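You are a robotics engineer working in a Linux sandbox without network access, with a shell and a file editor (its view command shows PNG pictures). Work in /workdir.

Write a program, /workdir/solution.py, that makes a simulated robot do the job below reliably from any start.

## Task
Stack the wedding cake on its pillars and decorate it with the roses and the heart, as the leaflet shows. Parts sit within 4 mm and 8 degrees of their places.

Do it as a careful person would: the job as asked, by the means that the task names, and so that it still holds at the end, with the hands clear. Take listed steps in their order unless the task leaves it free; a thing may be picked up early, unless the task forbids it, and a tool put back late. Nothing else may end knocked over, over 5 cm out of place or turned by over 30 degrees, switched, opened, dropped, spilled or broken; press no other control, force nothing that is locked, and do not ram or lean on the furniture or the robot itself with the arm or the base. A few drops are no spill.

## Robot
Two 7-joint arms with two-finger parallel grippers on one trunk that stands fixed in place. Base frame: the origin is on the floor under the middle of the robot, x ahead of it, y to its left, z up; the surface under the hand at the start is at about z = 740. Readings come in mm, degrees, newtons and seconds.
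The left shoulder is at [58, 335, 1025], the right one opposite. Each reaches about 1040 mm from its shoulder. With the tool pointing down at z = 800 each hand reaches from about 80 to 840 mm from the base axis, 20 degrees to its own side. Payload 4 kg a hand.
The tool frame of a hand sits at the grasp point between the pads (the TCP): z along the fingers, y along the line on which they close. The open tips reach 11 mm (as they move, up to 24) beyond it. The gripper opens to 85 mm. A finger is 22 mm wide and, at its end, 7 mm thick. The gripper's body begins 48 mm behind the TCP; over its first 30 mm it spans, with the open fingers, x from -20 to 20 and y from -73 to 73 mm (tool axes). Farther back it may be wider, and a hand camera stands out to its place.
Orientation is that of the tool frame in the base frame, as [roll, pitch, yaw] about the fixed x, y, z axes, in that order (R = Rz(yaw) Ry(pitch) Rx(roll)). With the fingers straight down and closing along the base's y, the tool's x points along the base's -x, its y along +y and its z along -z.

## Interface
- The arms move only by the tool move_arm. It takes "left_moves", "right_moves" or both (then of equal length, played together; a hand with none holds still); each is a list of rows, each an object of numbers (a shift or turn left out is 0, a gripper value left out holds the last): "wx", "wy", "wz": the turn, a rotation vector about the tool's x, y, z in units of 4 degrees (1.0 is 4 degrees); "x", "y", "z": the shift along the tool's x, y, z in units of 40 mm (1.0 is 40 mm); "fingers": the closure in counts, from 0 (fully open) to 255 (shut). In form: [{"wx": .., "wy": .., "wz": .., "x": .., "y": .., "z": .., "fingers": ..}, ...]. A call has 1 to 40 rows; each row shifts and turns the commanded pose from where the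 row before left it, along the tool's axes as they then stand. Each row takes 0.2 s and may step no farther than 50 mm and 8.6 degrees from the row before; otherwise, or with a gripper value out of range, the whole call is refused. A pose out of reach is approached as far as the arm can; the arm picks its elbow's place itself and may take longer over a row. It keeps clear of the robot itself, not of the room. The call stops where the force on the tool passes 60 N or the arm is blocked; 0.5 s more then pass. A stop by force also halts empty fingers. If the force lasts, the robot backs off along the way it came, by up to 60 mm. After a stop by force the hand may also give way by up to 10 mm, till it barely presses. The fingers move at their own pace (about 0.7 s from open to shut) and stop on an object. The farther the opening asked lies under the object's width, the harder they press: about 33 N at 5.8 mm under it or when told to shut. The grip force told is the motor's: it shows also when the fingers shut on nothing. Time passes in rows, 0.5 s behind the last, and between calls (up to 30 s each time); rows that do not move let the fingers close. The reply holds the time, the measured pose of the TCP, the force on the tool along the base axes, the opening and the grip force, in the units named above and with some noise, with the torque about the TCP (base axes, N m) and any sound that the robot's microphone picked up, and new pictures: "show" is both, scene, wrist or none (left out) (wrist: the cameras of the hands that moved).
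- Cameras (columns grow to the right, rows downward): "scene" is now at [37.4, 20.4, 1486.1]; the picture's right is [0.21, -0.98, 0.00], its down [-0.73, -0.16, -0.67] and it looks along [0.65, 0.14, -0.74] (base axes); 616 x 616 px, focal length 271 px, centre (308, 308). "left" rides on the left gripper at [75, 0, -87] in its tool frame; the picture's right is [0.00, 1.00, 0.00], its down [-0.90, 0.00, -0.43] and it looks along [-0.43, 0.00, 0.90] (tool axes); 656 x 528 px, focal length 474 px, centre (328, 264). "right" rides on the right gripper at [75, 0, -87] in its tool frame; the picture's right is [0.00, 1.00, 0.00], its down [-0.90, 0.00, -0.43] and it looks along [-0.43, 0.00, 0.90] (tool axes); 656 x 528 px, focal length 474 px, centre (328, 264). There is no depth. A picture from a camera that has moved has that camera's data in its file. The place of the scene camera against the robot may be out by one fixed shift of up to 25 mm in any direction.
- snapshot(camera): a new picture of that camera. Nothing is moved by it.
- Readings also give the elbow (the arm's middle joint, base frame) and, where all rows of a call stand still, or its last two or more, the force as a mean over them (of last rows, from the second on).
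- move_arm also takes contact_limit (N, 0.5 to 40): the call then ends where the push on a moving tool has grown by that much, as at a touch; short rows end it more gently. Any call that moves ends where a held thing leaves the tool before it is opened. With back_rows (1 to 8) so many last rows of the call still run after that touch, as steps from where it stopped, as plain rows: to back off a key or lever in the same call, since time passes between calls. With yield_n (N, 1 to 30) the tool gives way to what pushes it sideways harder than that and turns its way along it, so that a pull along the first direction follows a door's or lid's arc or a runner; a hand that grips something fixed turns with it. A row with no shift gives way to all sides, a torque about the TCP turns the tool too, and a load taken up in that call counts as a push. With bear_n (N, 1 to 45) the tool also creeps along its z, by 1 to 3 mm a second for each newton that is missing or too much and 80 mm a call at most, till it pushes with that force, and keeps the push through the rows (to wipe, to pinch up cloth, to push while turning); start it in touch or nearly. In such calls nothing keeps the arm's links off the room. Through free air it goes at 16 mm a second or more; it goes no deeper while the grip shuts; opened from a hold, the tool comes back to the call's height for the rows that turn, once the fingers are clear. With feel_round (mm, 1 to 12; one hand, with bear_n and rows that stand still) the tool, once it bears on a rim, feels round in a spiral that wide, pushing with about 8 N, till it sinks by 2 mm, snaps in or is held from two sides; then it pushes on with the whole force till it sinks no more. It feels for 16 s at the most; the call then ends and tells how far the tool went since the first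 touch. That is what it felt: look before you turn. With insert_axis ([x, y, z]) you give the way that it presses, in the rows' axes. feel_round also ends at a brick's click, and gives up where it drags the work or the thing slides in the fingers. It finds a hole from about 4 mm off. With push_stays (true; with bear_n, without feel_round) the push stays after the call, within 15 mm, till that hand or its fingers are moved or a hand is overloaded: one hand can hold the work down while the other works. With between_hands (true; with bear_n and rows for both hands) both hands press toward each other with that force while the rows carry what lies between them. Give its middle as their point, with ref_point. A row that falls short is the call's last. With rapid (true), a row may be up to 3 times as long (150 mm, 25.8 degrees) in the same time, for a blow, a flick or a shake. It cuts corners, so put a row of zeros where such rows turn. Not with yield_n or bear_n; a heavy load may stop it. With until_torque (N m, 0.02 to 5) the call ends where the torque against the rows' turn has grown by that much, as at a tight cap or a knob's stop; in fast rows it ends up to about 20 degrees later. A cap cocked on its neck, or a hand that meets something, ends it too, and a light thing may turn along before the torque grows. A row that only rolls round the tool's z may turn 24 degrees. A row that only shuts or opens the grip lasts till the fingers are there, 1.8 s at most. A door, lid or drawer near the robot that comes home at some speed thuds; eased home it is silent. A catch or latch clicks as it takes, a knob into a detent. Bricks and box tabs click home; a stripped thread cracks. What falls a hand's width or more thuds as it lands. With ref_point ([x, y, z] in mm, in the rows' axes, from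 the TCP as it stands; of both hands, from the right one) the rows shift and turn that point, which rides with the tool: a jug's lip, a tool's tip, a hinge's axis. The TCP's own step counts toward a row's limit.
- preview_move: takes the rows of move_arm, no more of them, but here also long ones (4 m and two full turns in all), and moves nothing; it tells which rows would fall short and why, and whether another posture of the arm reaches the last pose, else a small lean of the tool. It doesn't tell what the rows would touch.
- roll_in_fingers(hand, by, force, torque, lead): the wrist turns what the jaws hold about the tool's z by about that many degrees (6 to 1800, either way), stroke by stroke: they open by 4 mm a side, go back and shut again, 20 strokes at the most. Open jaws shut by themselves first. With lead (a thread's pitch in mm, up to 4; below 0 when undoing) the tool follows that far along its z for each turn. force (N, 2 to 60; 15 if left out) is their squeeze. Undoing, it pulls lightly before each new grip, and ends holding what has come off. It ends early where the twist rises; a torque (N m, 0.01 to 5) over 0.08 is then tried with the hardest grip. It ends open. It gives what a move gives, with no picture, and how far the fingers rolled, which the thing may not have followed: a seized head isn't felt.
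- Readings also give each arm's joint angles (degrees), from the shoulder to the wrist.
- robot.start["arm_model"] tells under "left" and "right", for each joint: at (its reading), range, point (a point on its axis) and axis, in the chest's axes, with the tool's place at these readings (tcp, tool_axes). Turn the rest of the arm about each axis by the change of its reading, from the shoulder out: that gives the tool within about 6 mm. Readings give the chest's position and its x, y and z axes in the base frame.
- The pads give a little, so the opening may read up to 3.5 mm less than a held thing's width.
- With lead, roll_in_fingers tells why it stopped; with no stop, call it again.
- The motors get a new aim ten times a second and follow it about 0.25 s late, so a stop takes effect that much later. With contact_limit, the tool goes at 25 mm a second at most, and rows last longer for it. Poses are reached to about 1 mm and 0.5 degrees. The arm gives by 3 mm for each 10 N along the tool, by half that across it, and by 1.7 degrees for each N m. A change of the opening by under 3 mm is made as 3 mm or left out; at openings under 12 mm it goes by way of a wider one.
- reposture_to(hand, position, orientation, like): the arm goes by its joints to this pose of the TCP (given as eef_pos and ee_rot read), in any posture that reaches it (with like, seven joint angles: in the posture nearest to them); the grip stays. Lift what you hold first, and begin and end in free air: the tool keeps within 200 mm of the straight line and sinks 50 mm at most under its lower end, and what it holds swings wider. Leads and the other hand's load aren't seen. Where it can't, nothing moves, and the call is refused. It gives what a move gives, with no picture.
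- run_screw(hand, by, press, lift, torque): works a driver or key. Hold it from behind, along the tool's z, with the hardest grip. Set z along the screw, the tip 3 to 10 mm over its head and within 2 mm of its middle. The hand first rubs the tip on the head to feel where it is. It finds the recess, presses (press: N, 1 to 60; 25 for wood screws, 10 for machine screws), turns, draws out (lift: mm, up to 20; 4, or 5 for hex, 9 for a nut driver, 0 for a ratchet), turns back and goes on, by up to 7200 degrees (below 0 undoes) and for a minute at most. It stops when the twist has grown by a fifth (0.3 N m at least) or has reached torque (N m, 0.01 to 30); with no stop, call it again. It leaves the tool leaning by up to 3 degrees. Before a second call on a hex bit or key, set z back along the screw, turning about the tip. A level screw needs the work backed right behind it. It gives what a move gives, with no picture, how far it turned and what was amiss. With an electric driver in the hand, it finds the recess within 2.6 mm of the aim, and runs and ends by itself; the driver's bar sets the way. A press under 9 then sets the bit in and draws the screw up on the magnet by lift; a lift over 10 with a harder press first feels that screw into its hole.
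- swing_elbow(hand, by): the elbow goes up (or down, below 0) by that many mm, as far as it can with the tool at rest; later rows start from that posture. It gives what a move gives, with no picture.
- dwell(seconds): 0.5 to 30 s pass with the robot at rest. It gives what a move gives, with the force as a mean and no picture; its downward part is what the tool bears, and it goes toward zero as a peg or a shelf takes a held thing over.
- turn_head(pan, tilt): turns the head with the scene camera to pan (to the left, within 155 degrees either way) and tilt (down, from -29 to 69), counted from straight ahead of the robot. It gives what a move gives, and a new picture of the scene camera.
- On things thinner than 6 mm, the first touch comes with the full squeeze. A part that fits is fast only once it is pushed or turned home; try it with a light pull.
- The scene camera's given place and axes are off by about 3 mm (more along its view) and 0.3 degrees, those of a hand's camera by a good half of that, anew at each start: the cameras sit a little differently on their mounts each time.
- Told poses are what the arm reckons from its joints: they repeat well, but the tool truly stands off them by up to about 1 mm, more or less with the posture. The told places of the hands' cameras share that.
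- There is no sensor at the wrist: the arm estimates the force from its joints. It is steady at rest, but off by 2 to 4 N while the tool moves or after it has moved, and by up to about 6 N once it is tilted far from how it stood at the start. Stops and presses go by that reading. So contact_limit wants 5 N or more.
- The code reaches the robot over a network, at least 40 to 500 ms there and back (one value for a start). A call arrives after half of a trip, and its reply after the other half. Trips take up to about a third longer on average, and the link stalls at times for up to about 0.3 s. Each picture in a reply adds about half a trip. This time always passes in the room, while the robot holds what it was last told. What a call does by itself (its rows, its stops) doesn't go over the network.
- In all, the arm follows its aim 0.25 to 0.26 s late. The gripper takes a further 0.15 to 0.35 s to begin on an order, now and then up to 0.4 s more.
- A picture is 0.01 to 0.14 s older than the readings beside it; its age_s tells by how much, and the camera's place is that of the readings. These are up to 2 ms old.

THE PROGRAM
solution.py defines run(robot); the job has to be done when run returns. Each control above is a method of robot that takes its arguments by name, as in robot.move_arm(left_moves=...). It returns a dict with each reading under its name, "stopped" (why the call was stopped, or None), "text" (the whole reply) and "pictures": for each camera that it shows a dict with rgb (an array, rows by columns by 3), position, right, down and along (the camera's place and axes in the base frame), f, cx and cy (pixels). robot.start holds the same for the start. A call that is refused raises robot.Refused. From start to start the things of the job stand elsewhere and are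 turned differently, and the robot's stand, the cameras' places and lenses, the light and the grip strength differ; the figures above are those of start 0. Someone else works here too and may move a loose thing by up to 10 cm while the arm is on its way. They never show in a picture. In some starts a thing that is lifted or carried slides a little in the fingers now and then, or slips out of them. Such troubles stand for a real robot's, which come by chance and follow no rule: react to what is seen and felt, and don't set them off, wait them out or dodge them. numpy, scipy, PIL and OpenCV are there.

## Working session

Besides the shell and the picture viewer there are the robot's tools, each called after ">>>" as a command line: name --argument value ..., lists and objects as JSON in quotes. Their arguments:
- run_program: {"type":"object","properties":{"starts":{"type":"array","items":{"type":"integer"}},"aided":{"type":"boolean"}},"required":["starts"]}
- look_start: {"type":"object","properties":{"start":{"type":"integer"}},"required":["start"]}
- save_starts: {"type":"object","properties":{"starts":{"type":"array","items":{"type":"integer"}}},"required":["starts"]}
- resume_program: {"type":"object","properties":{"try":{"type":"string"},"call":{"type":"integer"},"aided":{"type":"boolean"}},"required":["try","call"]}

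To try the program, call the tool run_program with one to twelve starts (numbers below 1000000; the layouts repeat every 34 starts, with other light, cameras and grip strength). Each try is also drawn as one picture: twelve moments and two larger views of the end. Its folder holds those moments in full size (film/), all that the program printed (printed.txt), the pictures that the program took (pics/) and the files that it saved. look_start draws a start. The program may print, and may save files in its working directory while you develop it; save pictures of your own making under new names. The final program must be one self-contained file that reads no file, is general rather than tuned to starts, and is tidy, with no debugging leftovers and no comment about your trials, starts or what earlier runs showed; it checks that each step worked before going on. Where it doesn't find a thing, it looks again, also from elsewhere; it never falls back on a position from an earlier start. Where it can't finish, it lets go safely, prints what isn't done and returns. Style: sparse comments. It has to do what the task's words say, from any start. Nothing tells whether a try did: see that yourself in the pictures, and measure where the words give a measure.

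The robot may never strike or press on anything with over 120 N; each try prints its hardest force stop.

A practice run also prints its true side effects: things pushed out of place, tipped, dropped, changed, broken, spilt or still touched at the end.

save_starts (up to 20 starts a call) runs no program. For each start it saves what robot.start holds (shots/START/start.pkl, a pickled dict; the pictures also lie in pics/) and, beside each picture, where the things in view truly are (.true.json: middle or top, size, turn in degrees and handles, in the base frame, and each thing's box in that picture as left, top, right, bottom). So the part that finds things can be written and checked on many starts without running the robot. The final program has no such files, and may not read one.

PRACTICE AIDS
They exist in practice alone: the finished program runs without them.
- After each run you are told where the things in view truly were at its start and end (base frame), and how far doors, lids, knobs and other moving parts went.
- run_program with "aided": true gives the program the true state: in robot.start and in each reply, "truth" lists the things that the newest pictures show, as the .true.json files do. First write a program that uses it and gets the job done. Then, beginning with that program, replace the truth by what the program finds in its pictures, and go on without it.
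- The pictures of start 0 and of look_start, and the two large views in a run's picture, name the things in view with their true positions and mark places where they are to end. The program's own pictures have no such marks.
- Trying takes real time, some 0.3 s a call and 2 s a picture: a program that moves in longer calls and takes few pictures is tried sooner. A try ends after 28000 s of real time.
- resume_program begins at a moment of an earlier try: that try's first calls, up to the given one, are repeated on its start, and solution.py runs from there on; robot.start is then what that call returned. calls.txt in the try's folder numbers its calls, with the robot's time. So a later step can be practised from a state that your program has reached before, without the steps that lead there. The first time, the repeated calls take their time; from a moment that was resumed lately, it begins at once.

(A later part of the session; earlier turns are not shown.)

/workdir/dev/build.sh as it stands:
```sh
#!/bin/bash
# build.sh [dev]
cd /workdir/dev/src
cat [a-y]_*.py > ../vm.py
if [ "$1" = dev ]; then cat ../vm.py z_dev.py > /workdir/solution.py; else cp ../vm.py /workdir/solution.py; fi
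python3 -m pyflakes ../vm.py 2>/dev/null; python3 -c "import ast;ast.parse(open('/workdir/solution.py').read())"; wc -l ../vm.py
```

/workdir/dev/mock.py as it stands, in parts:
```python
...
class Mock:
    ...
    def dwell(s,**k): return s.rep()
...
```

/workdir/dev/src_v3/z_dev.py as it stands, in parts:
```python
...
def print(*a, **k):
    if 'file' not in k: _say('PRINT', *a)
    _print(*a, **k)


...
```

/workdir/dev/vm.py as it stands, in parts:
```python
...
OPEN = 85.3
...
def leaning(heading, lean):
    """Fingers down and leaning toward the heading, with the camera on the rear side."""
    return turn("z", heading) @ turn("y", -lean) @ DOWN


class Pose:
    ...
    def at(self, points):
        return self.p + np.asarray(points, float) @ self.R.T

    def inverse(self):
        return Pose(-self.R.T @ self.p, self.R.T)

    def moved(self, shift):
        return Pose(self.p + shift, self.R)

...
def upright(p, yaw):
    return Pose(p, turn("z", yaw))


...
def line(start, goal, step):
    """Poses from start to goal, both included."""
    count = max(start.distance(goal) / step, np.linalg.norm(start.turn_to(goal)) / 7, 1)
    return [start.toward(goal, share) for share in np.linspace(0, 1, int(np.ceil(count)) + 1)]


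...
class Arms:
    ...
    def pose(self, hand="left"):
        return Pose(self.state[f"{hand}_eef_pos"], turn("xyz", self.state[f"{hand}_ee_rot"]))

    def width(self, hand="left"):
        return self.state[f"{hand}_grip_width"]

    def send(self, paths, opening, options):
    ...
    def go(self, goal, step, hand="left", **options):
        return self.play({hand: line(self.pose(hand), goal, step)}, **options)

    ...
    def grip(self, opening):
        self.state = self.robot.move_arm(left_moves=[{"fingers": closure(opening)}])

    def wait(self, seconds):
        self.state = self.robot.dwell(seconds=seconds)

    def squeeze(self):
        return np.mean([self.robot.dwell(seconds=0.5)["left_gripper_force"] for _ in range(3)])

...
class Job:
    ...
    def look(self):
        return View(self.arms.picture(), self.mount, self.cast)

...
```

View /workdir/runs/030_start53/film.png

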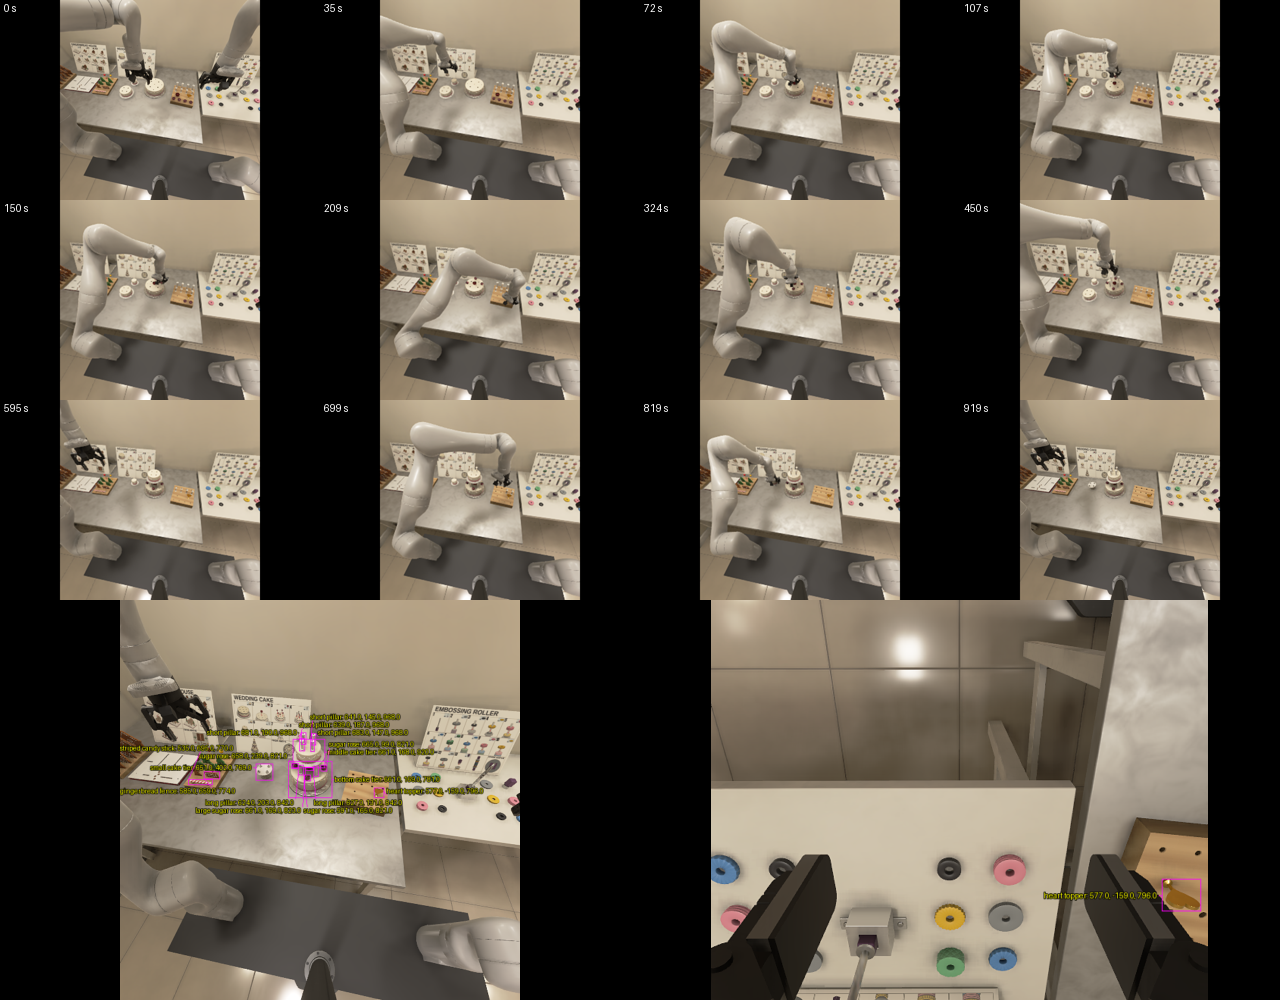

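```bash
cd /workdir/runs/030_start53; ls; ls pics | tail -50; sed -n '/^3[0-9][0-9]/,$p' calls.txt | cut -c1-150 | tail -150
```

```text
calls.txt
film
film.png
pics
printed.txt
solution.py
498_left.json
498_left.png
501_left.json
501_left.png
504_left.json
504_left.png
511_left.json
511_left.png
512_left.json
512_left.png
515_left.json
515_left.png
518_left.json
518_left.png
523_left.json
523_left.png
526_left.json
526_left.png
529_left.json
529_left.png
532_left.json
532_left.png
535_left.json
535_left.png
537_left.json
537_left.png
539_left.json
539_left.png
541_left.json
541_left.png
548_left.json
548_left.png
550_left.json
550_left.png
554_left.json
554_left.png
555_left.json
555_left.png
565_left.json
565_left.png
573_left.json
573_left.png
580_left.json
580_left.png
587_left.json
587_left.png
594_left.json
594_left.png
602_left.json
602_left.png
400 666.6 s move_arm
401 668.9 s move_arm
402 669.3 s preview_move
403 671.1 s move_arm
404 671.5 s snapshot
405 672.2 s snapshot
406 673.4 s preview_move
407 676.5 s move_arm
408 677.0 s snapshot
409 678.3 s preview_move
410 680.5 s move_arm
411 680.8 s snapshot
412 684.2 s move_arm
413 687.2 s move_arm
414 689.8 s move_arm
415 690.1 s snapshot
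416 691.8 s move_arm
417 694.5 s move_arm
418 694.9 s snapshot
419 695.6 s preview_move
420 698.9 s move_arm
421 699.2 s snapshot
422 700.0 s preview_move
423 702.3 s move_arm
424 702.8 s snapshot
425 707.2 s move_arm
426 709.0 s move_arm
427 710.8 s move_arm
428 713.0 s move_arm
429 713.5 s preview_move
430 715.3 s move_arm
431 715.8 s snapshot
432 716.5 s snapshot
433 717.8 s preview_move
434 721.1 s move_arm
435 721.5 s snapshot
436 722.9 s preview_move
437 725.0 s move_arm
438 725.4 s snapshot
439 728.8 s move_arm
440 731.7 s move_arm
441 734.5 s move_arm
442 734.9 s snapshot
443 736.7 s move_arm
444 739.4 s move_arm
445 739.8 s snapshot
446 740.5 s preview_move
447 743.8 s move_arm
448 744.1 s snapshot
449 745.0 s preview_move
450 747.7 s move_arm
451 748.1 s snapshot
452 752.7 s move_arm
453 754.5 s move_arm
454 756.2 s move_arm
455 758.5 s move_arm
456 758.9 s preview_move
457 760.9 s move_arm
458 761.2 s snapshot
459 761.9 s snapshot
460 763.2 s preview_move
461 766.5 s move_arm
462 767.0 s snapshot
463 768.4 s preview_move
464 770.4 s move_arm
465 770.8 s snapshot
466 774.1 s move_arm
467 776.9 s move_arm
468 779.5 s move_arm
469 780.0 s snapshot
470 782.0 s move_arm
471 784.7 s move_arm
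472 785.1 s snapshot
473 785.8 s preview_move
474 787.9 s move_arm
475 788.3 s snapshot
476 789.0 s preview_move
477 791.9 s move_arm
478 792.4 s snapshot
479 793.1 s preview_move
480 795.2 s move_arm
481 795.6 s snapshot
482 799.4 s move_arm
483 799.8 s snapshot
484 803.4 s move_arm
485 803.7 s snapshot
486 807.0 s move_arm
487 807.4 s snapshot
488 809.9 s move_arm
489 812.7 s move_arm
490 814.9 s move_arm
491 817.0 s move_arm
492 819.4 s dwell
493 819.8 s snapshot
494 822.8 s move_arm
495 823.2 s snapshot
496 824.2 s preview_move
497 829.6 s move_arm
498 834.6 s move_arm
499 835.0 s snapshot
500 835.7 s snapshot
501 837.3 s dwell
502 838.7 s dwell
503 840.1 s dwell
504 843.8 s move_arm
505 844.2 s preview_move
506 847.6 s move_arm
507 848.8 s reposture_to
508 849.3 s preview_move
509 852.4 s move_arm
510 852.9 s snapshot
511 855.8 s move_arm
512 856.3 s preview_move
513 859.4 s move_arm
514 860.5 s reposture_to
515 860.9 s preview_move
516 864.0 s move_arm
517 864.4 s snapshot
518 867.3 s move_arm
519 867.8 s preview_move
520 870.9 s move_arm
521 871.9 s reposture_to
522 872.3 s preview_move
523 875.5 s move_arm
524 875.9 s snapshot
525 878.8 s move_arm
526 879.2 s preview_move
527 882.5 s move_arm
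528 883.6 s reposture_to
529 884.0 s preview_move
530 887.1 s move_arm
531 887.5 s snapshot
532 890.4 s move_arm
533 890.9 s preview_move
534 894.0 s move_arm
535 895.1 s reposture_to
536 895.6 s preview_move
537 898.7 s move_arm
538 899.1 s snapshot
539 902.0 s move_arm
540 902.5 s preview_move
541 905.6 s move_arm
542 906.7 s reposture_to
543 907.2 s preview_move
544 910.6 s move_arm
545 911.0 s snapshot
546 913.8 s move_arm
547 914.4 s preview_move
548 917.7 s move_arm
549 918.8 s reposture_to
```

```bash
cd /workdir/runs/030_start53; ls pics | grep png | tail -26 | tr '\n' ' '; python3 - <<'E'
import cv2,glob,numpy as np,json
fs=sorted(glob.glob('pics/*_left.png'))[-20:]
I=[]
for f in fs[:16]:
    im=cv2.resize(cv2.imread(f),(410,330)); j=json.load(open(f.replace('.png','.json')))
    cv2.putText(im,f[5:8]+' '+str(np.round(j['position']).astype(int)),(5,20),0,0.55,(0,255,0),2); I.append(im)
cv2.imwrite('/tmp/m.png',np.vstack([np.hstack(I[i:i+4]) for i in range(0,16,4)]))
E
```

```text
494_left.png 498_left.png 501_left.png 504_left.png 511_left.png 512_left.png 515_left.png 518_left.png 523_left.png 526_left.png 529_left.png 532_left.png 535_left.png 537_left.png 539_left.png 541_left.png 548_left.png 550_left.png 554_left.png 555_left.png 565_left.png 573_left.png 580_left.png 587_left.png 594_left.png 602_left.png 
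```

View /tmp/m.png

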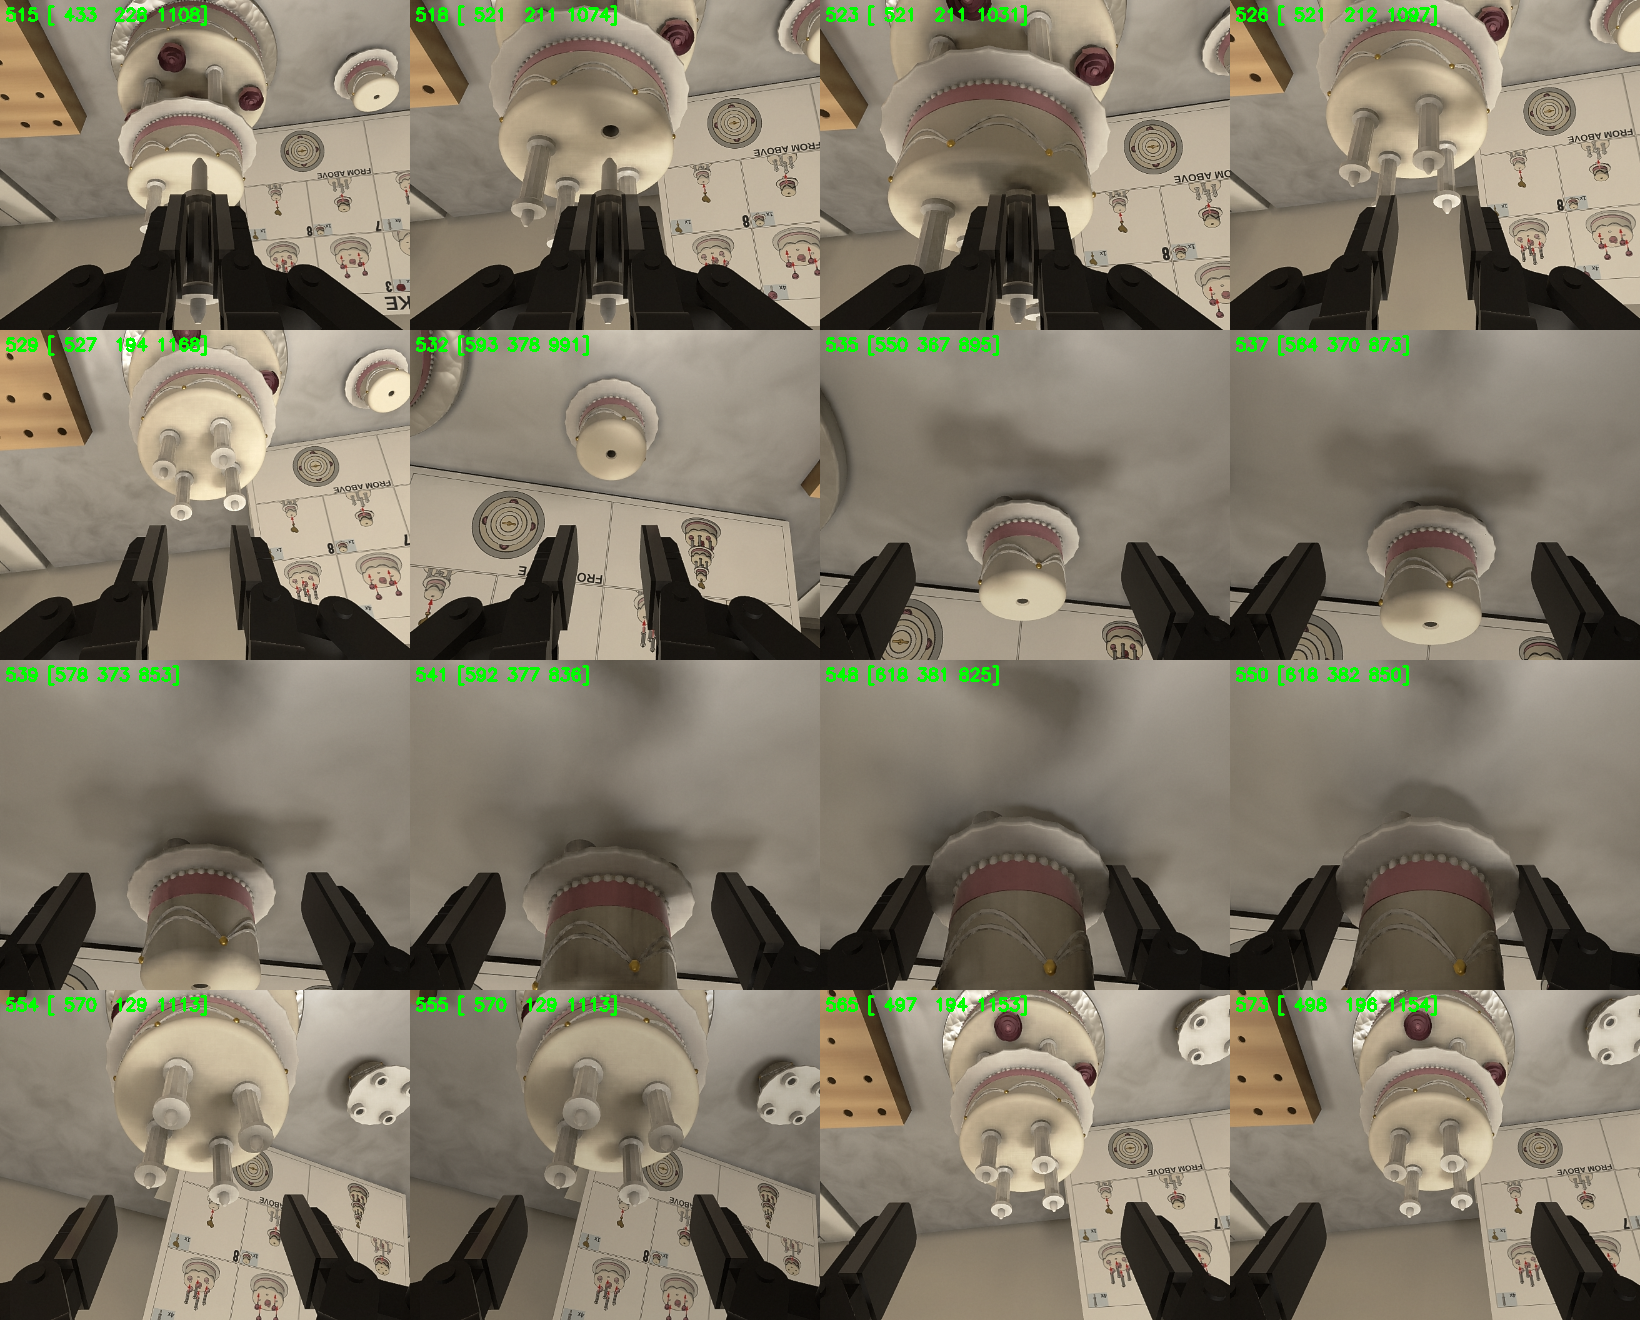

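```bash
cd /workdir/dev; cat e1.py; cat exp.sh; grep -h "ribbon\|hand small" ../runs/028_start4[3-6]/dev.txt | cut -c1-170
```

```text
import os
def _count():
    for k in range(99):
        try: os.mkdir('/tmp/cnt/%d' % k); return k
        except FileExistsError: pass
def _exp(robot):
    W = [72.5, 71, 69.5, 68][_count() % 4]
    job = Job(robot); arms = job.arms
    for hand, parked in PARKED.items(): arms.reposture(parked, hand)
    job.calibrate()
    tier = job.small
    tier.place = upright([745.4, 425.2, 740], -5)
    job.locate(tier)
    def gripping(back, up):
        return upright(tier.place.p, 14) @ Pose([-back, 0, up]) @ SMALL_GRIP
    def st(): return '%.1f/%.1f%s' % (arms.width(), arms.state['left_gripper_force'], '!' if arms.state['stopped'] else '')
    out = []
    for k in range(8):
        job.travel(gripping(55, 48), opening=OPEN); job.confirm(tier, job.look())
        for back, up in ((26, 0), (0, 0)):
            arms.lower(gripping(back, up), 6)
        arms.grip(W); a = st(); arms.wait(1); b = st(); p = arms.pose(); arms.shift(24 * UP, 4); c = st(); job.look()
        t = [t for t in _D['truth'] if 'small' in t['name']]
        out.append(' '.join((a, b, c, 't%s' % (t[0]['tilt'] if t else '?'))))
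        arms.lower(p, 4); arms.grip(OPEN); arms.wait(.6); arms.lower(gripping(26, 0), 6); arms.go(gripping(55, 48), 12)
    print(W, ' | '.join(out))
_run = _exp
#!/bin/bash
# exp.sh file : dev build + experiment appended
cd /workdir/dev; ./build.sh dev >/dev/null; cat "$1" >> /workdir/solution.py; rm -rf /tmp/cnt; mkdir -p /tmp/cnt; python3 -c "import ast;ast.parse(open('/workdir/solution.py').read())"
[c476 t803]    hand small cake tier [-25.8  -0.4  11. ] tilt 0 yaw -93.0 at [738.0, 374.0, 769.0] w 85.2 0.0
[c485 t821]    hand small cake tier [-6.2 -1.  -8.1] tilt 0 yaw -92.0 at [740.0, 374.0, 769.0] w 70.4 1.8
[c485 t821]    ribbon 2.1
[c488 t826]    hand small cake tier [-6.9 -1.2 -8.5] tilt 0 yaw -92.0 at [740.0, 374.0, 793.0] w 70.4 1.3
[c488 t826]    ribbon -0.2
[c491 t836]    hand small cake tier [-6.8 -0.3 -8.5] tilt 0 yaw -79.0 at [652.0, 185.0, 1057.0] w 70.4 0.9
[c491 t836]    ribbon -0.2
[c492 t836]    hand small cake tier [-6.8 -0.3 -8.6] tilt 0 yaw -79.0 at [652.0, 185.0, 1057.0] w 70.4 0.9
[c459 t602]    hand small cake tier [-28.4   0.3  10.1] tilt 0 yaw -88.0 at [719.0, 443.0, 769.0] w 84.7 0.0
[c465 t612]    hand small cake tier [-6.5  0.2 -6. ] tilt 0 yaw -88.0 at [720.0, 443.0, 769.0] w 71.5 3.3
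[c465 t612]    ribbon 0.8
[c467 t614]    hand small cake tier [-6.5  0.2 -6.8] tilt 0 yaw -88.0 at [719.0, 443.0, 792.0] w 71.3 2.3
[c467 t614]    ribbon -0.4
[c471 t625]    hand small cake tier [-6.5 -0.1 -6.2] tilt 1 yaw -85.0 at [645.0, 184.0, 1056.0] w 71.3 2.1
[c471 t625]    ribbon -0.9
[c472 t625]    hand small cake tier [-6.5 -0.1 -6.2] tilt 1 yaw -85.0 at [645.0, 184.0, 1056.0] w 71.3 2.1
[c459 t608]    hand small cake tier [-28.3   0.2  10.4] tilt 0 yaw -88.0 at [737.0, 420.0, 769.0] w 84.6 0.0
[c465 t617]    hand small cake tier [-6.8  0.  -6.4] tilt 0 yaw -88.0 at [738.0, 420.0, 769.0] w 71.0 3.6
[c465 t617]    ribbon 0.8
[c467 t620]    hand small cake tier [-6.8 -0.4 -7. ] tilt 0 yaw -88.0 at [737.0, 420.0, 792.0] w 71.0 2.3
[c467 t620]    ribbon -0.7
[c471 t631]    hand small cake tier [-6.4 -0.4 -6.3] tilt 0 yaw -77.0 at [604.0, 188.0, 1057.0] w 71.0 3.1
[c471 t631]    ribbon -0.2
[c472 t631]    hand small cake tier [-6.4 -0.5 -6.2] tilt 0 yaw -77.0 at [604.0, 188.0, 1057.0] w 71.0 3.1
[c459 t807]    hand small cake tier [-25.1   0.1  10.8] tilt 0 yaw -96.0 at [693.0, 363.0, 769.0] w 85.3 0.0
[c465 t820]    hand small cake tier [-3.1 -0.  -6.2] tilt 0 yaw -96.0 at [694.0, 363.0, 769.0] w 71.7 3.6
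[c465 t820]    ribbon 0.3
[c468 t824]    hand small cake tier [-2.4  0.3 -4.7] tilt 1 yaw -96.0 at [694.0, 363.0, 791.0] w 71.1 2.0
[c468 t824]    ribbon -2.2
[c471 t835]    hand small cake tier [-2.6  0.2 -4.6] tilt 1 yaw -86.0 at [652.0, 181.0, 1056.0] w 71.1 2.3
[c471 t835]    ribbon -2.4
[c472 t835]    hand small cake tier [-2.7  0.2 -4.7] tilt 1 yaw -86.0 at [652.0, 181.0, 1056.0] w 71.1 2.3
```

```bash
cd /workdir/dev; cat > e3.py <<'E'


def _exp(robot):
    job = Job(robot) if 'left' in (robot.start.get('pictures') or {}) else None
    arms = job.arms
    s = robot.start
    print({k: v for k, v in s.items() if k.startswith('left') or k in ('t', 'stopped')})
    def st():
        job.look()
        t = [t for t in _D['truth'] if 'small' in t['name']]
        arms.wait(0.5)
        print(arms.pose().p, '%.1f/%.1f' % (arms.width(), arms.state['left_gripper_force']), arms.state['stopped'], t and (t[0]['centre'], t[0]['tilt'], t[0]['yaw'], arms.pose().inverse().at(t[0]['centre'])))
    r = robot.dwell(seconds=0.5); arms.state = r
    st()
    for k in range(5):
        print(arms.send({'left': line(arms.pose(), arms.pose().moved([-10, 0, 55]), 15)}, None, {}), arms.state['left_force'])
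        st()
    for k in range(4):
        print(arms.send({'left': line(arms.pose(), arms.pose().moved([-10, -20, 0]), 15)}, None, {}))
        st()
_run = _exp
E
./exp.sh e3.py
```

```text
(no output)
```

>>> resume_program --try "030_start53" --call 495 --aided true

```text
start 53: the program ran to its end; ended at 864 s after 30 calls; force stops 0; side effects: none; picture: runs/031_start53/film.png
truly, at the start (base frame, mm): bottom cake tier middle [661.0, 169.0, 781.0], turned -87.0 degrees; middle cake tier middle [565.0, 434.0, 773.0], turned -89.0 degrees; small cake tier middle [713.0, 400.0, 769.0], turned -99.0 degrees; long pillar middle [695.0, -46.0, 802.0], turned -97.0 degrees; short pillar middle [643.0, -40.0, 796.0], turned -97.0 degrees; sugar rose middle [540.0, -28.0, 781.0], turned -97.0 degrees; long pillar middle [689.0, -96.0, 802.0], turned -97.0 degrees; short pillar middle [637.0, -90.0, 796.0], turned -97.0 degrees; sugar rose middle [534.0, -78.0, 781.0], turned -97.0 degrees; long pillar middle [683.0, -146.0, 802.0], turned -97.0 degrees; short pillar middle [632.0, -140.0, 796.0], turned -97.0 degrees; sugar rose middle [528.0, -128.0, 781.0], turned -97.0 degrees; long pillar middle [678.0, -195.0, 802.0], turned -97.0 degrees; short pillar middle [626.0, -189.0, 796.0], turned -97.0 degrees; sugar rose middle [523.0, -177.0, 781.0], turned -97.0 degrees; large sugar rose middle [589.0, -59.0, 783.0], turned -97.0 degrees
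truly, at the end (base frame, mm): bottom cake tier middle [661.0, 169.0, 781.0], turned -87.0 degrees; middle cake tier middle [661.0, 168.0, 920.0], turned -87.0 degrees; small cake tier middle [793.0, 208.0, 774.0], turned -143.0 degrees; short pillar middle [683.0, 147.0, 968.0], turned -82.0 degrees; short pillar middle [681.0, 190.0, 968.0], turned -82.0 degrees; sugar rose middle [665.0, 99.0, 821.0], turned -70.0 degrees; long pillar middle [627.0, 131.0, 842.0], turned -89.0 degrees; short pillar middle [639.0, 187.0, 968.0], turned -116.0 degrees; sugar rose middle [658.0, 239.0, 821.0], turned -54.0 degrees; long pillar middle [624.0, 203.0, 842.0], turned -84.0 degrees; short pillar middle [641.0, 145.0, 968.0], turned -85.0 degrees; sugar rose middle [591.0, 165.0, 821.0], turned -65.0 degrees; large sugar rose middle [661.0, 169.0, 823.0], turned -81.0 degrees; heart topper middle [577.0, -159.0, 796.0], turned -97.0 degrees; leaflet middle [911.0, 416.0, 873.0], turned -87.0 degrees; spacer ring middle [580.0, -465.0, 745.0], turned -90.0 degrees
{'stopped': None, 't': 823.2, 'left_eef_pos': [710.9, 400.6, 784.2], 'left_ee_rot': [-179.9, 14.8, -168.6], 'left_force': [0.2, -1.2, -0.5], 'left_moment': [0.04, 0.05, -0.12], 'left_grip_width': 71.4, 'left_gripper_force': 2.6, 'left_joint angles': [-13.6, 53.6, -15.3, 76.5, 22.4, 38.0, 158.3], 'left_elbow': [386.9, 415.2, 1276.0]}
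[710.9 400.6 784.3] 71.4/1.9 None ([715.0, 401.0, 794.0], 0, -100.0, array([-6.4, -0.4, -8.3]))
None [-0.2, -1.1, 0.7]
[700.6 400.  839.4] 71.0/2.2 None ([705.0, 400.0, 846.0], 1, -101.0, array([-5.9, -0.9, -5.3]))
None [0.9, 0.2, 0.5]
[689.5 399.6 894.2] 71.0/2.4 None ([693.0, 400.0, 901.0], 2, -101.0, array([-5.1, -0.3, -5.7]))
None [-0.7, -1.7, -0.3]
[679.6 399.7 948.7] 71.0/2.4 None ([684.0, 400.0, 956.0], 2, -101.0, array([-6.1, -0.6, -5.9]))
None [0.0, -0.5, -1.6]
[ 668.8  399.7 1004.1] 71.0/2.5 None ([673.0, 400.0, 1011.0], 2, -101.0, array([-5.8, -0.5, -5.6]))
stopped in row 7 (left hand): the held thing left the tool; the commanded pose is now the measured one [1.1, -1.8, 0.7]
[ 659.2  398.8 1059.5] 69.8/0.0 None ([793.0, 208.0, 774.0], 107, -143.0, array([ -17.4, -213. ,  300.3]))
None
[ 649.2  379.  1059.7] 69.8/0.2 None ([793.0, 208.0, 774.0], 107, -143.0, array([ -30.6, -195.5,  303.9]))
None
[ 639.3  359.4 1059.4] 69.8/0.0 None ([793.0, 208.0, 774.0], 107, -143.0, array([ -43.8, -178.3,  307.1]))
None
[ 629.1  339.4 1059.4] 69.8/0.1 None ([793.0, 208.0, 774.0], 107, -143.0, array([ -57.3, -160.7,  310.6]))
None
[ 619.   319.  1059.6] 69.8/0.1 None ([793.0, 208.0, 774.0], 107, -143.0, array([ -70.7, -142.7,  314.3]))
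```

```bash
cd /workdir/dev; cat > e4.py <<'E'


def _exp(robot):
    job = Job(robot); arms = job.arms
    arms.state = robot.dwell(seconds=0.5)
    tier = job.small
    tier.place = upright([713.5, 400.3, 740], -9)
    def st():
        job.look()
        t = [t for t in _D['truth'] if 'small' in t['name']]
        arms.wait(0.5)
        print(arms.pose().p, '%.1f/%.1f' % (arms.width(), arms.state['left_gripper_force']), arms.state['stopped'], t and (t[0]['centre'], t[0]['tilt'], t[0]['yaw'], arms.pose().inverse().at(t[0]['centre'])))
    G = Pose([0, 0, 37], leaning(0, 0))
    def gripping(back, up): return upright(tier.place.p, 14) @ Pose([-back, 0, up]) @ G
    arms.go(gripping(0, 60), 15, opening=OPEN); st()
    arms.go(gripping(0, 0), 8); st()
    for w in (62, 58, 55, 52):
        arms.grip(w); arms.wait(1); st()
        if arms.squeeze() > 2.5: break
    for k in range(6):
        print(arms.send({'left': line(arms.pose(), arms.pose().moved([-10, 0, 55]), 15)}, None, {}), arms.state['left_force'])
        st()
    for k in range(4):
        print(arms.send({'left': line(arms.pose(), arms.pose().moved([-10, -40, 0]), 15)}, None, {}))
        st()
_run = _exp
E
./exp.sh e4.py
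```

```text
(no output)
```

>>> resume_program --try "030_start53" --call 481 --aided true

```text
start 53: the program ran to its end; ended at 888 s after 65 calls; force stops 0; side effects: wed upper is still touched; wed upper does not stay where it was left; picture: runs/032_start53/film.png
truly, at the start (base frame, mm): bottom cake tier middle [661.0, 169.0, 781.0], turned -87.0 degrees; middle cake tier middle [565.0, 434.0, 773.0], turned -89.0 degrees; small cake tier middle [713.0, 400.0, 769.0], turned -99.0 degrees; long pillar middle [695.0, -46.0, 802.0], turned -97.0 degrees; short pillar middle [643.0, -40.0, 796.0], turned -97.0 degrees; sugar rose middle [540.0, -28.0, 781.0], turned -97.0 degrees; long pillar middle [689.0, -96.0, 802.0], turned -97.0 degrees; short pillar middle [637.0, -90.0, 796.0], turned -97.0 degrees; sugar rose middle [534.0, -78.0, 781.0], turned -97.0 degrees; long pillar middle [683.0, -146.0, 802.0], turned -97.0 degrees; short pillar middle [632.0, -140.0, 796.0], turned -97.0 degrees; sugar rose middle [528.0, -128.0, 781.0], turned -97.0 degrees; long pillar middle [678.0, -195.0, 802.0], turned -97.0 degrees; short pillar middle [626.0, -189.0, 796.0], turned -97.0 degrees; sugar rose middle [523.0, -177.0, 781.0], turned -97.0 degrees; large sugar rose middle [589.0, -59.0, 783.0], turned -97.0 degrees
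truly, at the end (base frame, mm): bottom cake tier middle [661.0, 169.0, 781.0], turned -87.0 degrees; middle cake tier middle [661.0, 168.0, 920.0], turned -87.0 degrees; small cake tier middle [621.0, 241.0, 1031.0], turned -98.0 degrees; short pillar middle [683.0, 147.0, 968.0], turned -82.0 degrees; short pillar middle [681.0, 190.0, 968.0], turned -82.0 degrees; sugar rose middle [665.0, 99.0, 821.0], turned -70.0 degrees; long pillar middle [627.0, 131.0, 842.0], turned -89.0 degrees; short pillar middle [639.0, 187.0, 968.0], turned -116.0 degrees; sugar rose middle [658.0, 239.0, 821.0], turned -54.0 degrees; long pillar middle [624.0, 203.0, 842.0], turned -84.0 degrees; short pillar middle [641.0, 145.0, 968.0], turned -85.0 degrees; sugar rose middle [591.0, 165.0, 821.0], turned -65.0 degrees; large sugar rose middle [661.0, 169.0, 823.0], turned -81.0 degrees; heart topper middle [577.0, -159.0, 796.0], turned -97.0 degrees; leaflet middle [895.0, 417.0, 873.0], turned -90.0 degrees; spacer ring middle [580.0, -465.0, 745.0], turned -90.0 degrees
[713.3 400.8 836.4] 85.0/0.1 None ([713.0, 400.0, 769.0], 0, -99.0, array([ 0.5, -1.1, 67.4]))
[713.3 399.7 777.7] 85.0/0.2 None ([713.0, 400.0, 769.0], 0, -99.0, array([0.2, 0.4, 8.7]))
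[713.3 399.7 777.7] 62.4/0.1 None ([713.0, 400.0, 769.0], 0, -99.0, array([0.2, 0.4, 8.7]))
[713.3 399.7 777.7] 58.5/0.0 None ([713.0, 400.0, 769.0], 0, -99.0, array([0.2, 0.4, 8.7]))
[713.3 399.7 777.7] 55.4/0.0 None ([713.0, 400.0, 769.0], 0, -99.0, array([0.2, 0.4, 8.7]))
[713.2 399.9 778. ] 50.7/1.2 None ([714.0, 399.0, 769.0], 0, -99.0, array([-0.6, -1. ,  9. ]))
None [-1.7, -1.0, 1.1]
[703.8 400.1 832.5] 50.7/0.6 None ([704.0, 400.0, 821.0], 0, -98.0, array([-0.2, -0.1, 11.5]))
stopped in row 1 (left hand): the held thing left the tool; the commanded pose is now the measured one [1.1, -1.8, 0.9]
[701.6 399.9 843. ] 50.7/0.6 None ([702.0, 399.0, 829.0], 0, -98.0, array([-0.2, -0.9, 14. ]))
None [0.3, 0.8, 0.8]
[692.2 400.2 898.3] 50.7/0.7 None ([692.0, 400.0, 882.0], 0, -98.0, array([ 0.2, -0.1, 16.3]))
None [0.2, 0.9, -0.4]
[681.9 399.9 953. ] 50.7/1.1 None ([682.0, 399.0, 935.0], 0, -98.0, array([ 0.1, -0.8, 18. ]))
None [0.3, -0.6, -0.2]
[ 672.3  400.5 1007.8] 50.7/1.1 None ([672.0, 400.0, 990.0], 0, -98.0, array([ 0.4, -0.4, 17.8]))
None [1.5, -0.3, -0.5]
[ 662.   400.4 1062.7] 50.7/0.6 None ([662.0, 400.0, 1044.0], 1, -98.0, array([ 0.1, -0.3, 18.7]))
None
[ 651.6  360.8 1062.4] 50.7/0.3 None ([652.0, 360.0, 1043.0], 0, -98.0, array([-0.2, -0.8, 19.4]))
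None
[ 642.   320.3 1062.3] 50.7/0.5 None ([642.0, 320.0, 1041.0], 0, -98.0, array([ 0. , -0.2, 21.3]))
None
[ 631.5  280.8 1062. ] 50.7/1.0 None ([632.0, 281.0, 1037.0], 0, -98.0, array([-0.6,  0.2, 25. ]))
None
[ 621.4  241.1 1062.1] 50.7/0.8 None ([621.0, 241.0, 1033.0], 0, -98.0, array([ 0.4,  0.1, 29.1]))
```

```bash
cd /workdir/dev; sed -i 's/for w in (62, 58, 55, 52):/for w in (48, 45, 42):/; s/> 2.5: break/> 2.7: break/' e4.py; ./exp.sh e4.py
```

```text
(no output)
```

>>> resume_program --try "030_start53" --call 481 --aided true

```text
start 53: the program ran to its end; ended at 871 s after 51 calls; force stops 0; side effects: wed upper is still touched; picture: runs/033_start53/film.png
truly, at the start (base frame, mm): bottom cake tier middle [661.0, 169.0, 781.0], turned -87.0 degrees; middle cake tier middle [565.0, 434.0, 773.0], turned -89.0 degrees; small cake tier middle [713.0, 400.0, 769.0], turned -99.0 degrees; long pillar middle [695.0, -46.0, 802.0], turned -97.0 degrees; short pillar middle [643.0, -40.0, 796.0], turned -97.0 degrees; sugar rose middle [540.0, -28.0, 781.0], turned -97.0 degrees; long pillar middle [689.0, -96.0, 802.0], turned -97.0 degrees; short pillar middle [637.0, -90.0, 796.0], turned -97.0 degrees; sugar rose middle [534.0, -78.0, 781.0], turned -97.0 degrees; long pillar middle [683.0, -146.0, 802.0], turned -97.0 degrees; short pillar middle [632.0, -140.0, 796.0], turned -97.0 degrees; sugar rose middle [528.0, -128.0, 781.0], turned -97.0 degrees; long pillar middle [678.0, -195.0, 802.0], turned -97.0 degrees; short pillar middle [626.0, -189.0, 796.0], turned -97.0 degrees; sugar rose middle [523.0, -177.0, 781.0], turned -97.0 degrees; large sugar rose middle [589.0, -59.0, 783.0], turned -97.0 degrees
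truly, at the end (base frame, mm): bottom cake tier middle [661.0, 169.0, 781.0], turned -87.0 degrees; middle cake tier middle [661.0, 168.0, 920.0], turned -87.0 degrees; small cake tier middle [615.0, 241.0, 1100.0], turned -99.0 degrees; short pillar middle [683.0, 147.0, 968.0], turned -82.0 degrees; short pillar middle [681.0, 190.0, 968.0], turned -82.0 degrees; sugar rose middle [665.0, 99.0, 821.0], turned -70.0 degrees; long pillar middle [627.0, 131.0, 842.0], turned -89.0 degrees; short pillar middle [639.0, 187.0, 968.0], turned -116.0 degrees; sugar rose middle [658.0, 239.0, 821.0], turned -54.0 degrees; long pillar middle [624.0, 203.0, 842.0], turned -84.0 degrees; short pillar middle [641.0, 145.0, 968.0], turned -85.0 degrees; sugar rose middle [591.0, 165.0, 821.0], turned -65.0 degrees; large sugar rose middle [661.0, 169.0, 823.0], turned -81.0 degrees; heart topper middle [577.0, -159.0, 796.0], turned -97.0 degrees; leaflet middle [895.0, 417.0, 873.0], turned -90.0 degrees; spacer ring middle [580.0, -465.0, 745.0], turned -90.0 degrees
[713.4 400.5 836.8] 85.0/0.1 None ([713.0, 400.0, 769.0], 0, -99.0, array([ 0.3, -0.7, 67.8]))
[713.1 400.4 777.1] 85.0/0.0 None ([713.0, 400.0, 769.0], 0, -99.0, array([ 0.2, -0.3,  8.1]))
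[713.2 400.1 776.5] 48.4/2.3 None ([714.0, 400.0, 769.0], 0, -99.0, array([-0.8, -0.3,  7.5]))
[713.2 400.  776.9] 46.0/3.9 None ([714.0, 399.0, 769.0], 0, -99.0, array([-0.5, -1.2,  7.9]))
None [-0.5, -0.7, 0.4]
[703.6 400.4 832.1] 46.0/3.7 None ([704.0, 400.0, 825.0], 0, -99.0, array([-0.3, -0.5,  7.1]))
None [0.7, -0.3, 1.0]
[694.  400.5 886.8] 46.0/3.6 None ([694.0, 400.0, 879.0], 0, -99.0, array([ 0.1, -0.5,  7.8]))
None [0.2, -0.2, -0.2]
[683.5 400.5 942.7] 46.0/3.6 None ([684.0, 400.0, 935.0], 0, -99.0, array([-0.4, -0.6,  7.7]))
None [-1.4, 0.0, -0.1]
[673.5 400.4 997.4] 46.0/3.2 None ([674.0, 400.0, 990.0], 0, -99.0, array([-0.4, -0.5,  7.4]))
None [-1.2, 0.0, 0.8]
[ 663.1  400.8 1052.8] 46.0/3.4 None ([663.0, 400.0, 1045.0], 0, -99.0, array([ 0.3, -0.8,  7.8]))
None [0.1, -0.9, 0.3]
[ 653.9  400.8 1107.6] 46.0/3.5 None ([654.0, 400.0, 1100.0], 0, -99.0, array([ 0.1, -0.8,  7.6]))
None
[ 643.8  361.4 1107.2] 46.0/3.3 None ([644.0, 361.0, 1100.0], 0, -99.0, array([-0.1, -0.4,  7.2]))
None
[ 633.5  321.4 1107.7] 46.0/3.3 None ([634.0, 321.0, 1100.0], 0, -99.0, array([-0.4, -0.5,  7.7]))
None
[ 624.1  281.5 1107.6] 46.0/3.5 None ([624.0, 281.0, 1100.0], 0, -99.0, array([ 0.2, -0.5,  7.6]))
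None
[ 614.4  241.6 1107.7] 46.0/3.3 None ([615.0, 241.0, 1100.0], 0, -99.0, array([-0.4, -0.7,  7.7]))
```

```bash
cd /workdir/runs/033_start53; python3 - <<'E'
import cv2,glob,numpy as np,json
fs=sorted(glob.glob('pics/*_left.png')); print(len(fs))
I=[cv2.imread(f) for f in (fs[-14],fs[-13],fs[-11],fs[-1])]
cv2.imwrite('/tmp/m.png',np.vstack([np.hstack(I[i:i+2]) for i in range(0,4,2)]))
E
cd ../030_start53; grep -n "reposture" calls.txt | head
```

```text
15
1:1 3.6 s reposture_to
2:2 5.8 s reposture_to
283:283 446.3 s reposture_to
352:352 585.0 s reposture_to
355:355 590.8 s reposture_to
358:358 597.4 s reposture_to
507:507 848.8 s reposture_to
514:514 860.5 s reposture_to
521:521 871.9 s reposture_to
528:528 883.6 s reposture_to
```

View /tmp/m.png

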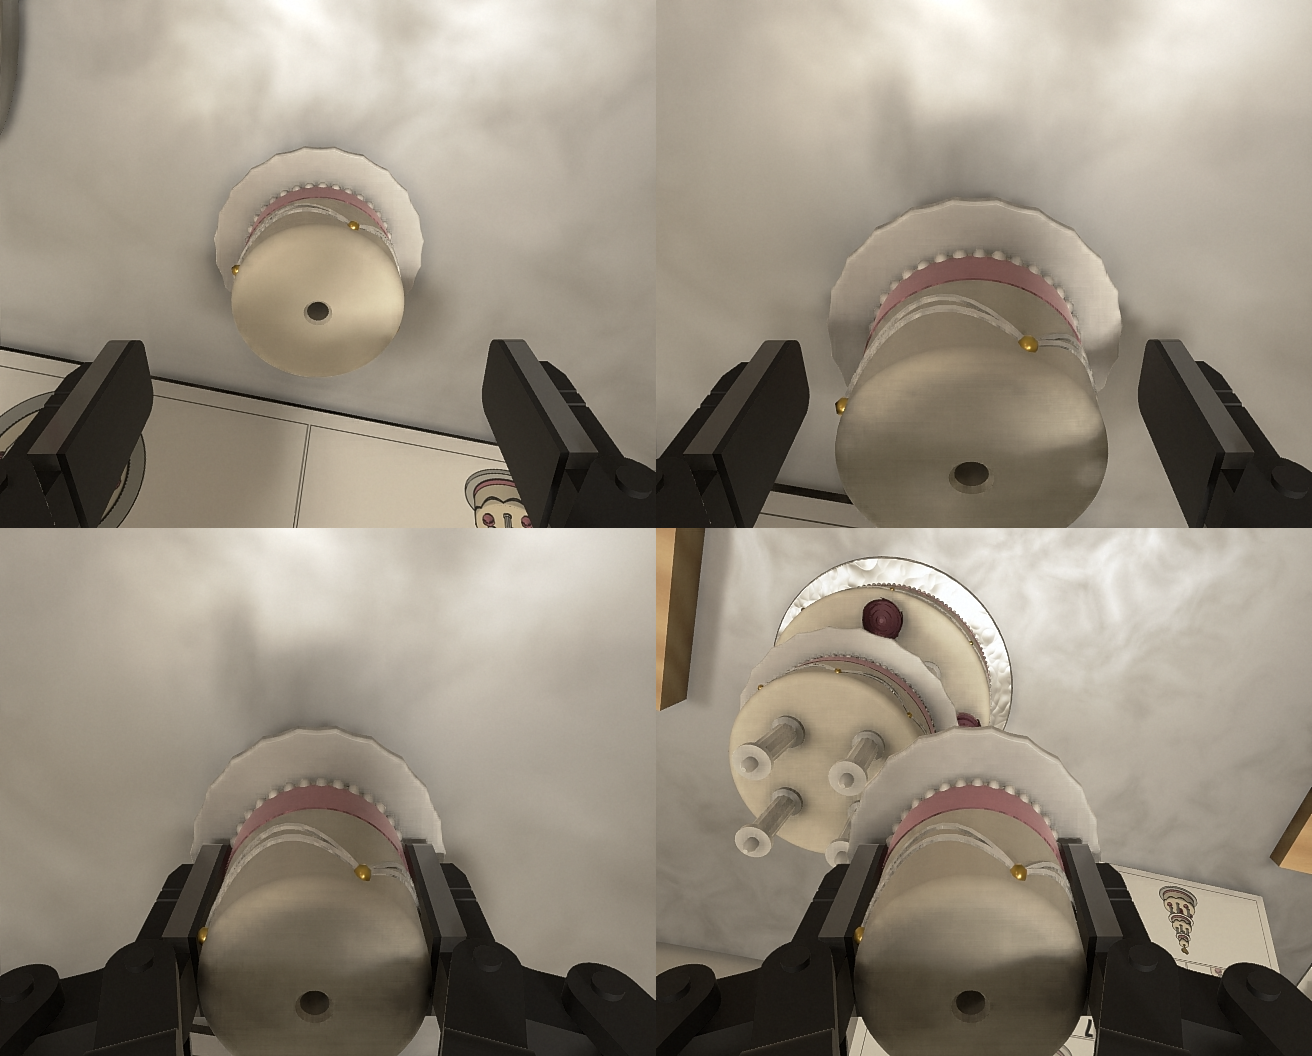

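```bash
cd /workdir; ls pics | head -30; ls /tmp/*.png | head -40; ls runs | head -8; ls runs/001*/pics runs/002*/pics 2>/dev/null | head -60
```

```text
/tmp/a2.png
/tmp/bot0.png
/tmp/bot1.png
/tmp/g0.png
/tmp/leaf0.png
/tmp/leaf1.png
/tmp/leaf2.png
/tmp/leaf3.png
/tmp/m.png
/tmp/m1.png
/tmp/m2.png
/tmp/mid0.png
/tmp/mid1.png
/tmp/mid2.png
/tmp/mid3.png
/tmp/r0.png
/tmp/rack0.png
/tmp/rack1.png
/tmp/small0.png
002_start1
003_start0
004_start0
005_start0
006_start0
007_start0
008_start0
009_start0
runs/002_start1/pics:
000_left.json
000_left.png
000_right.json
000_right.png
000_scene.json
000_scene.png
```

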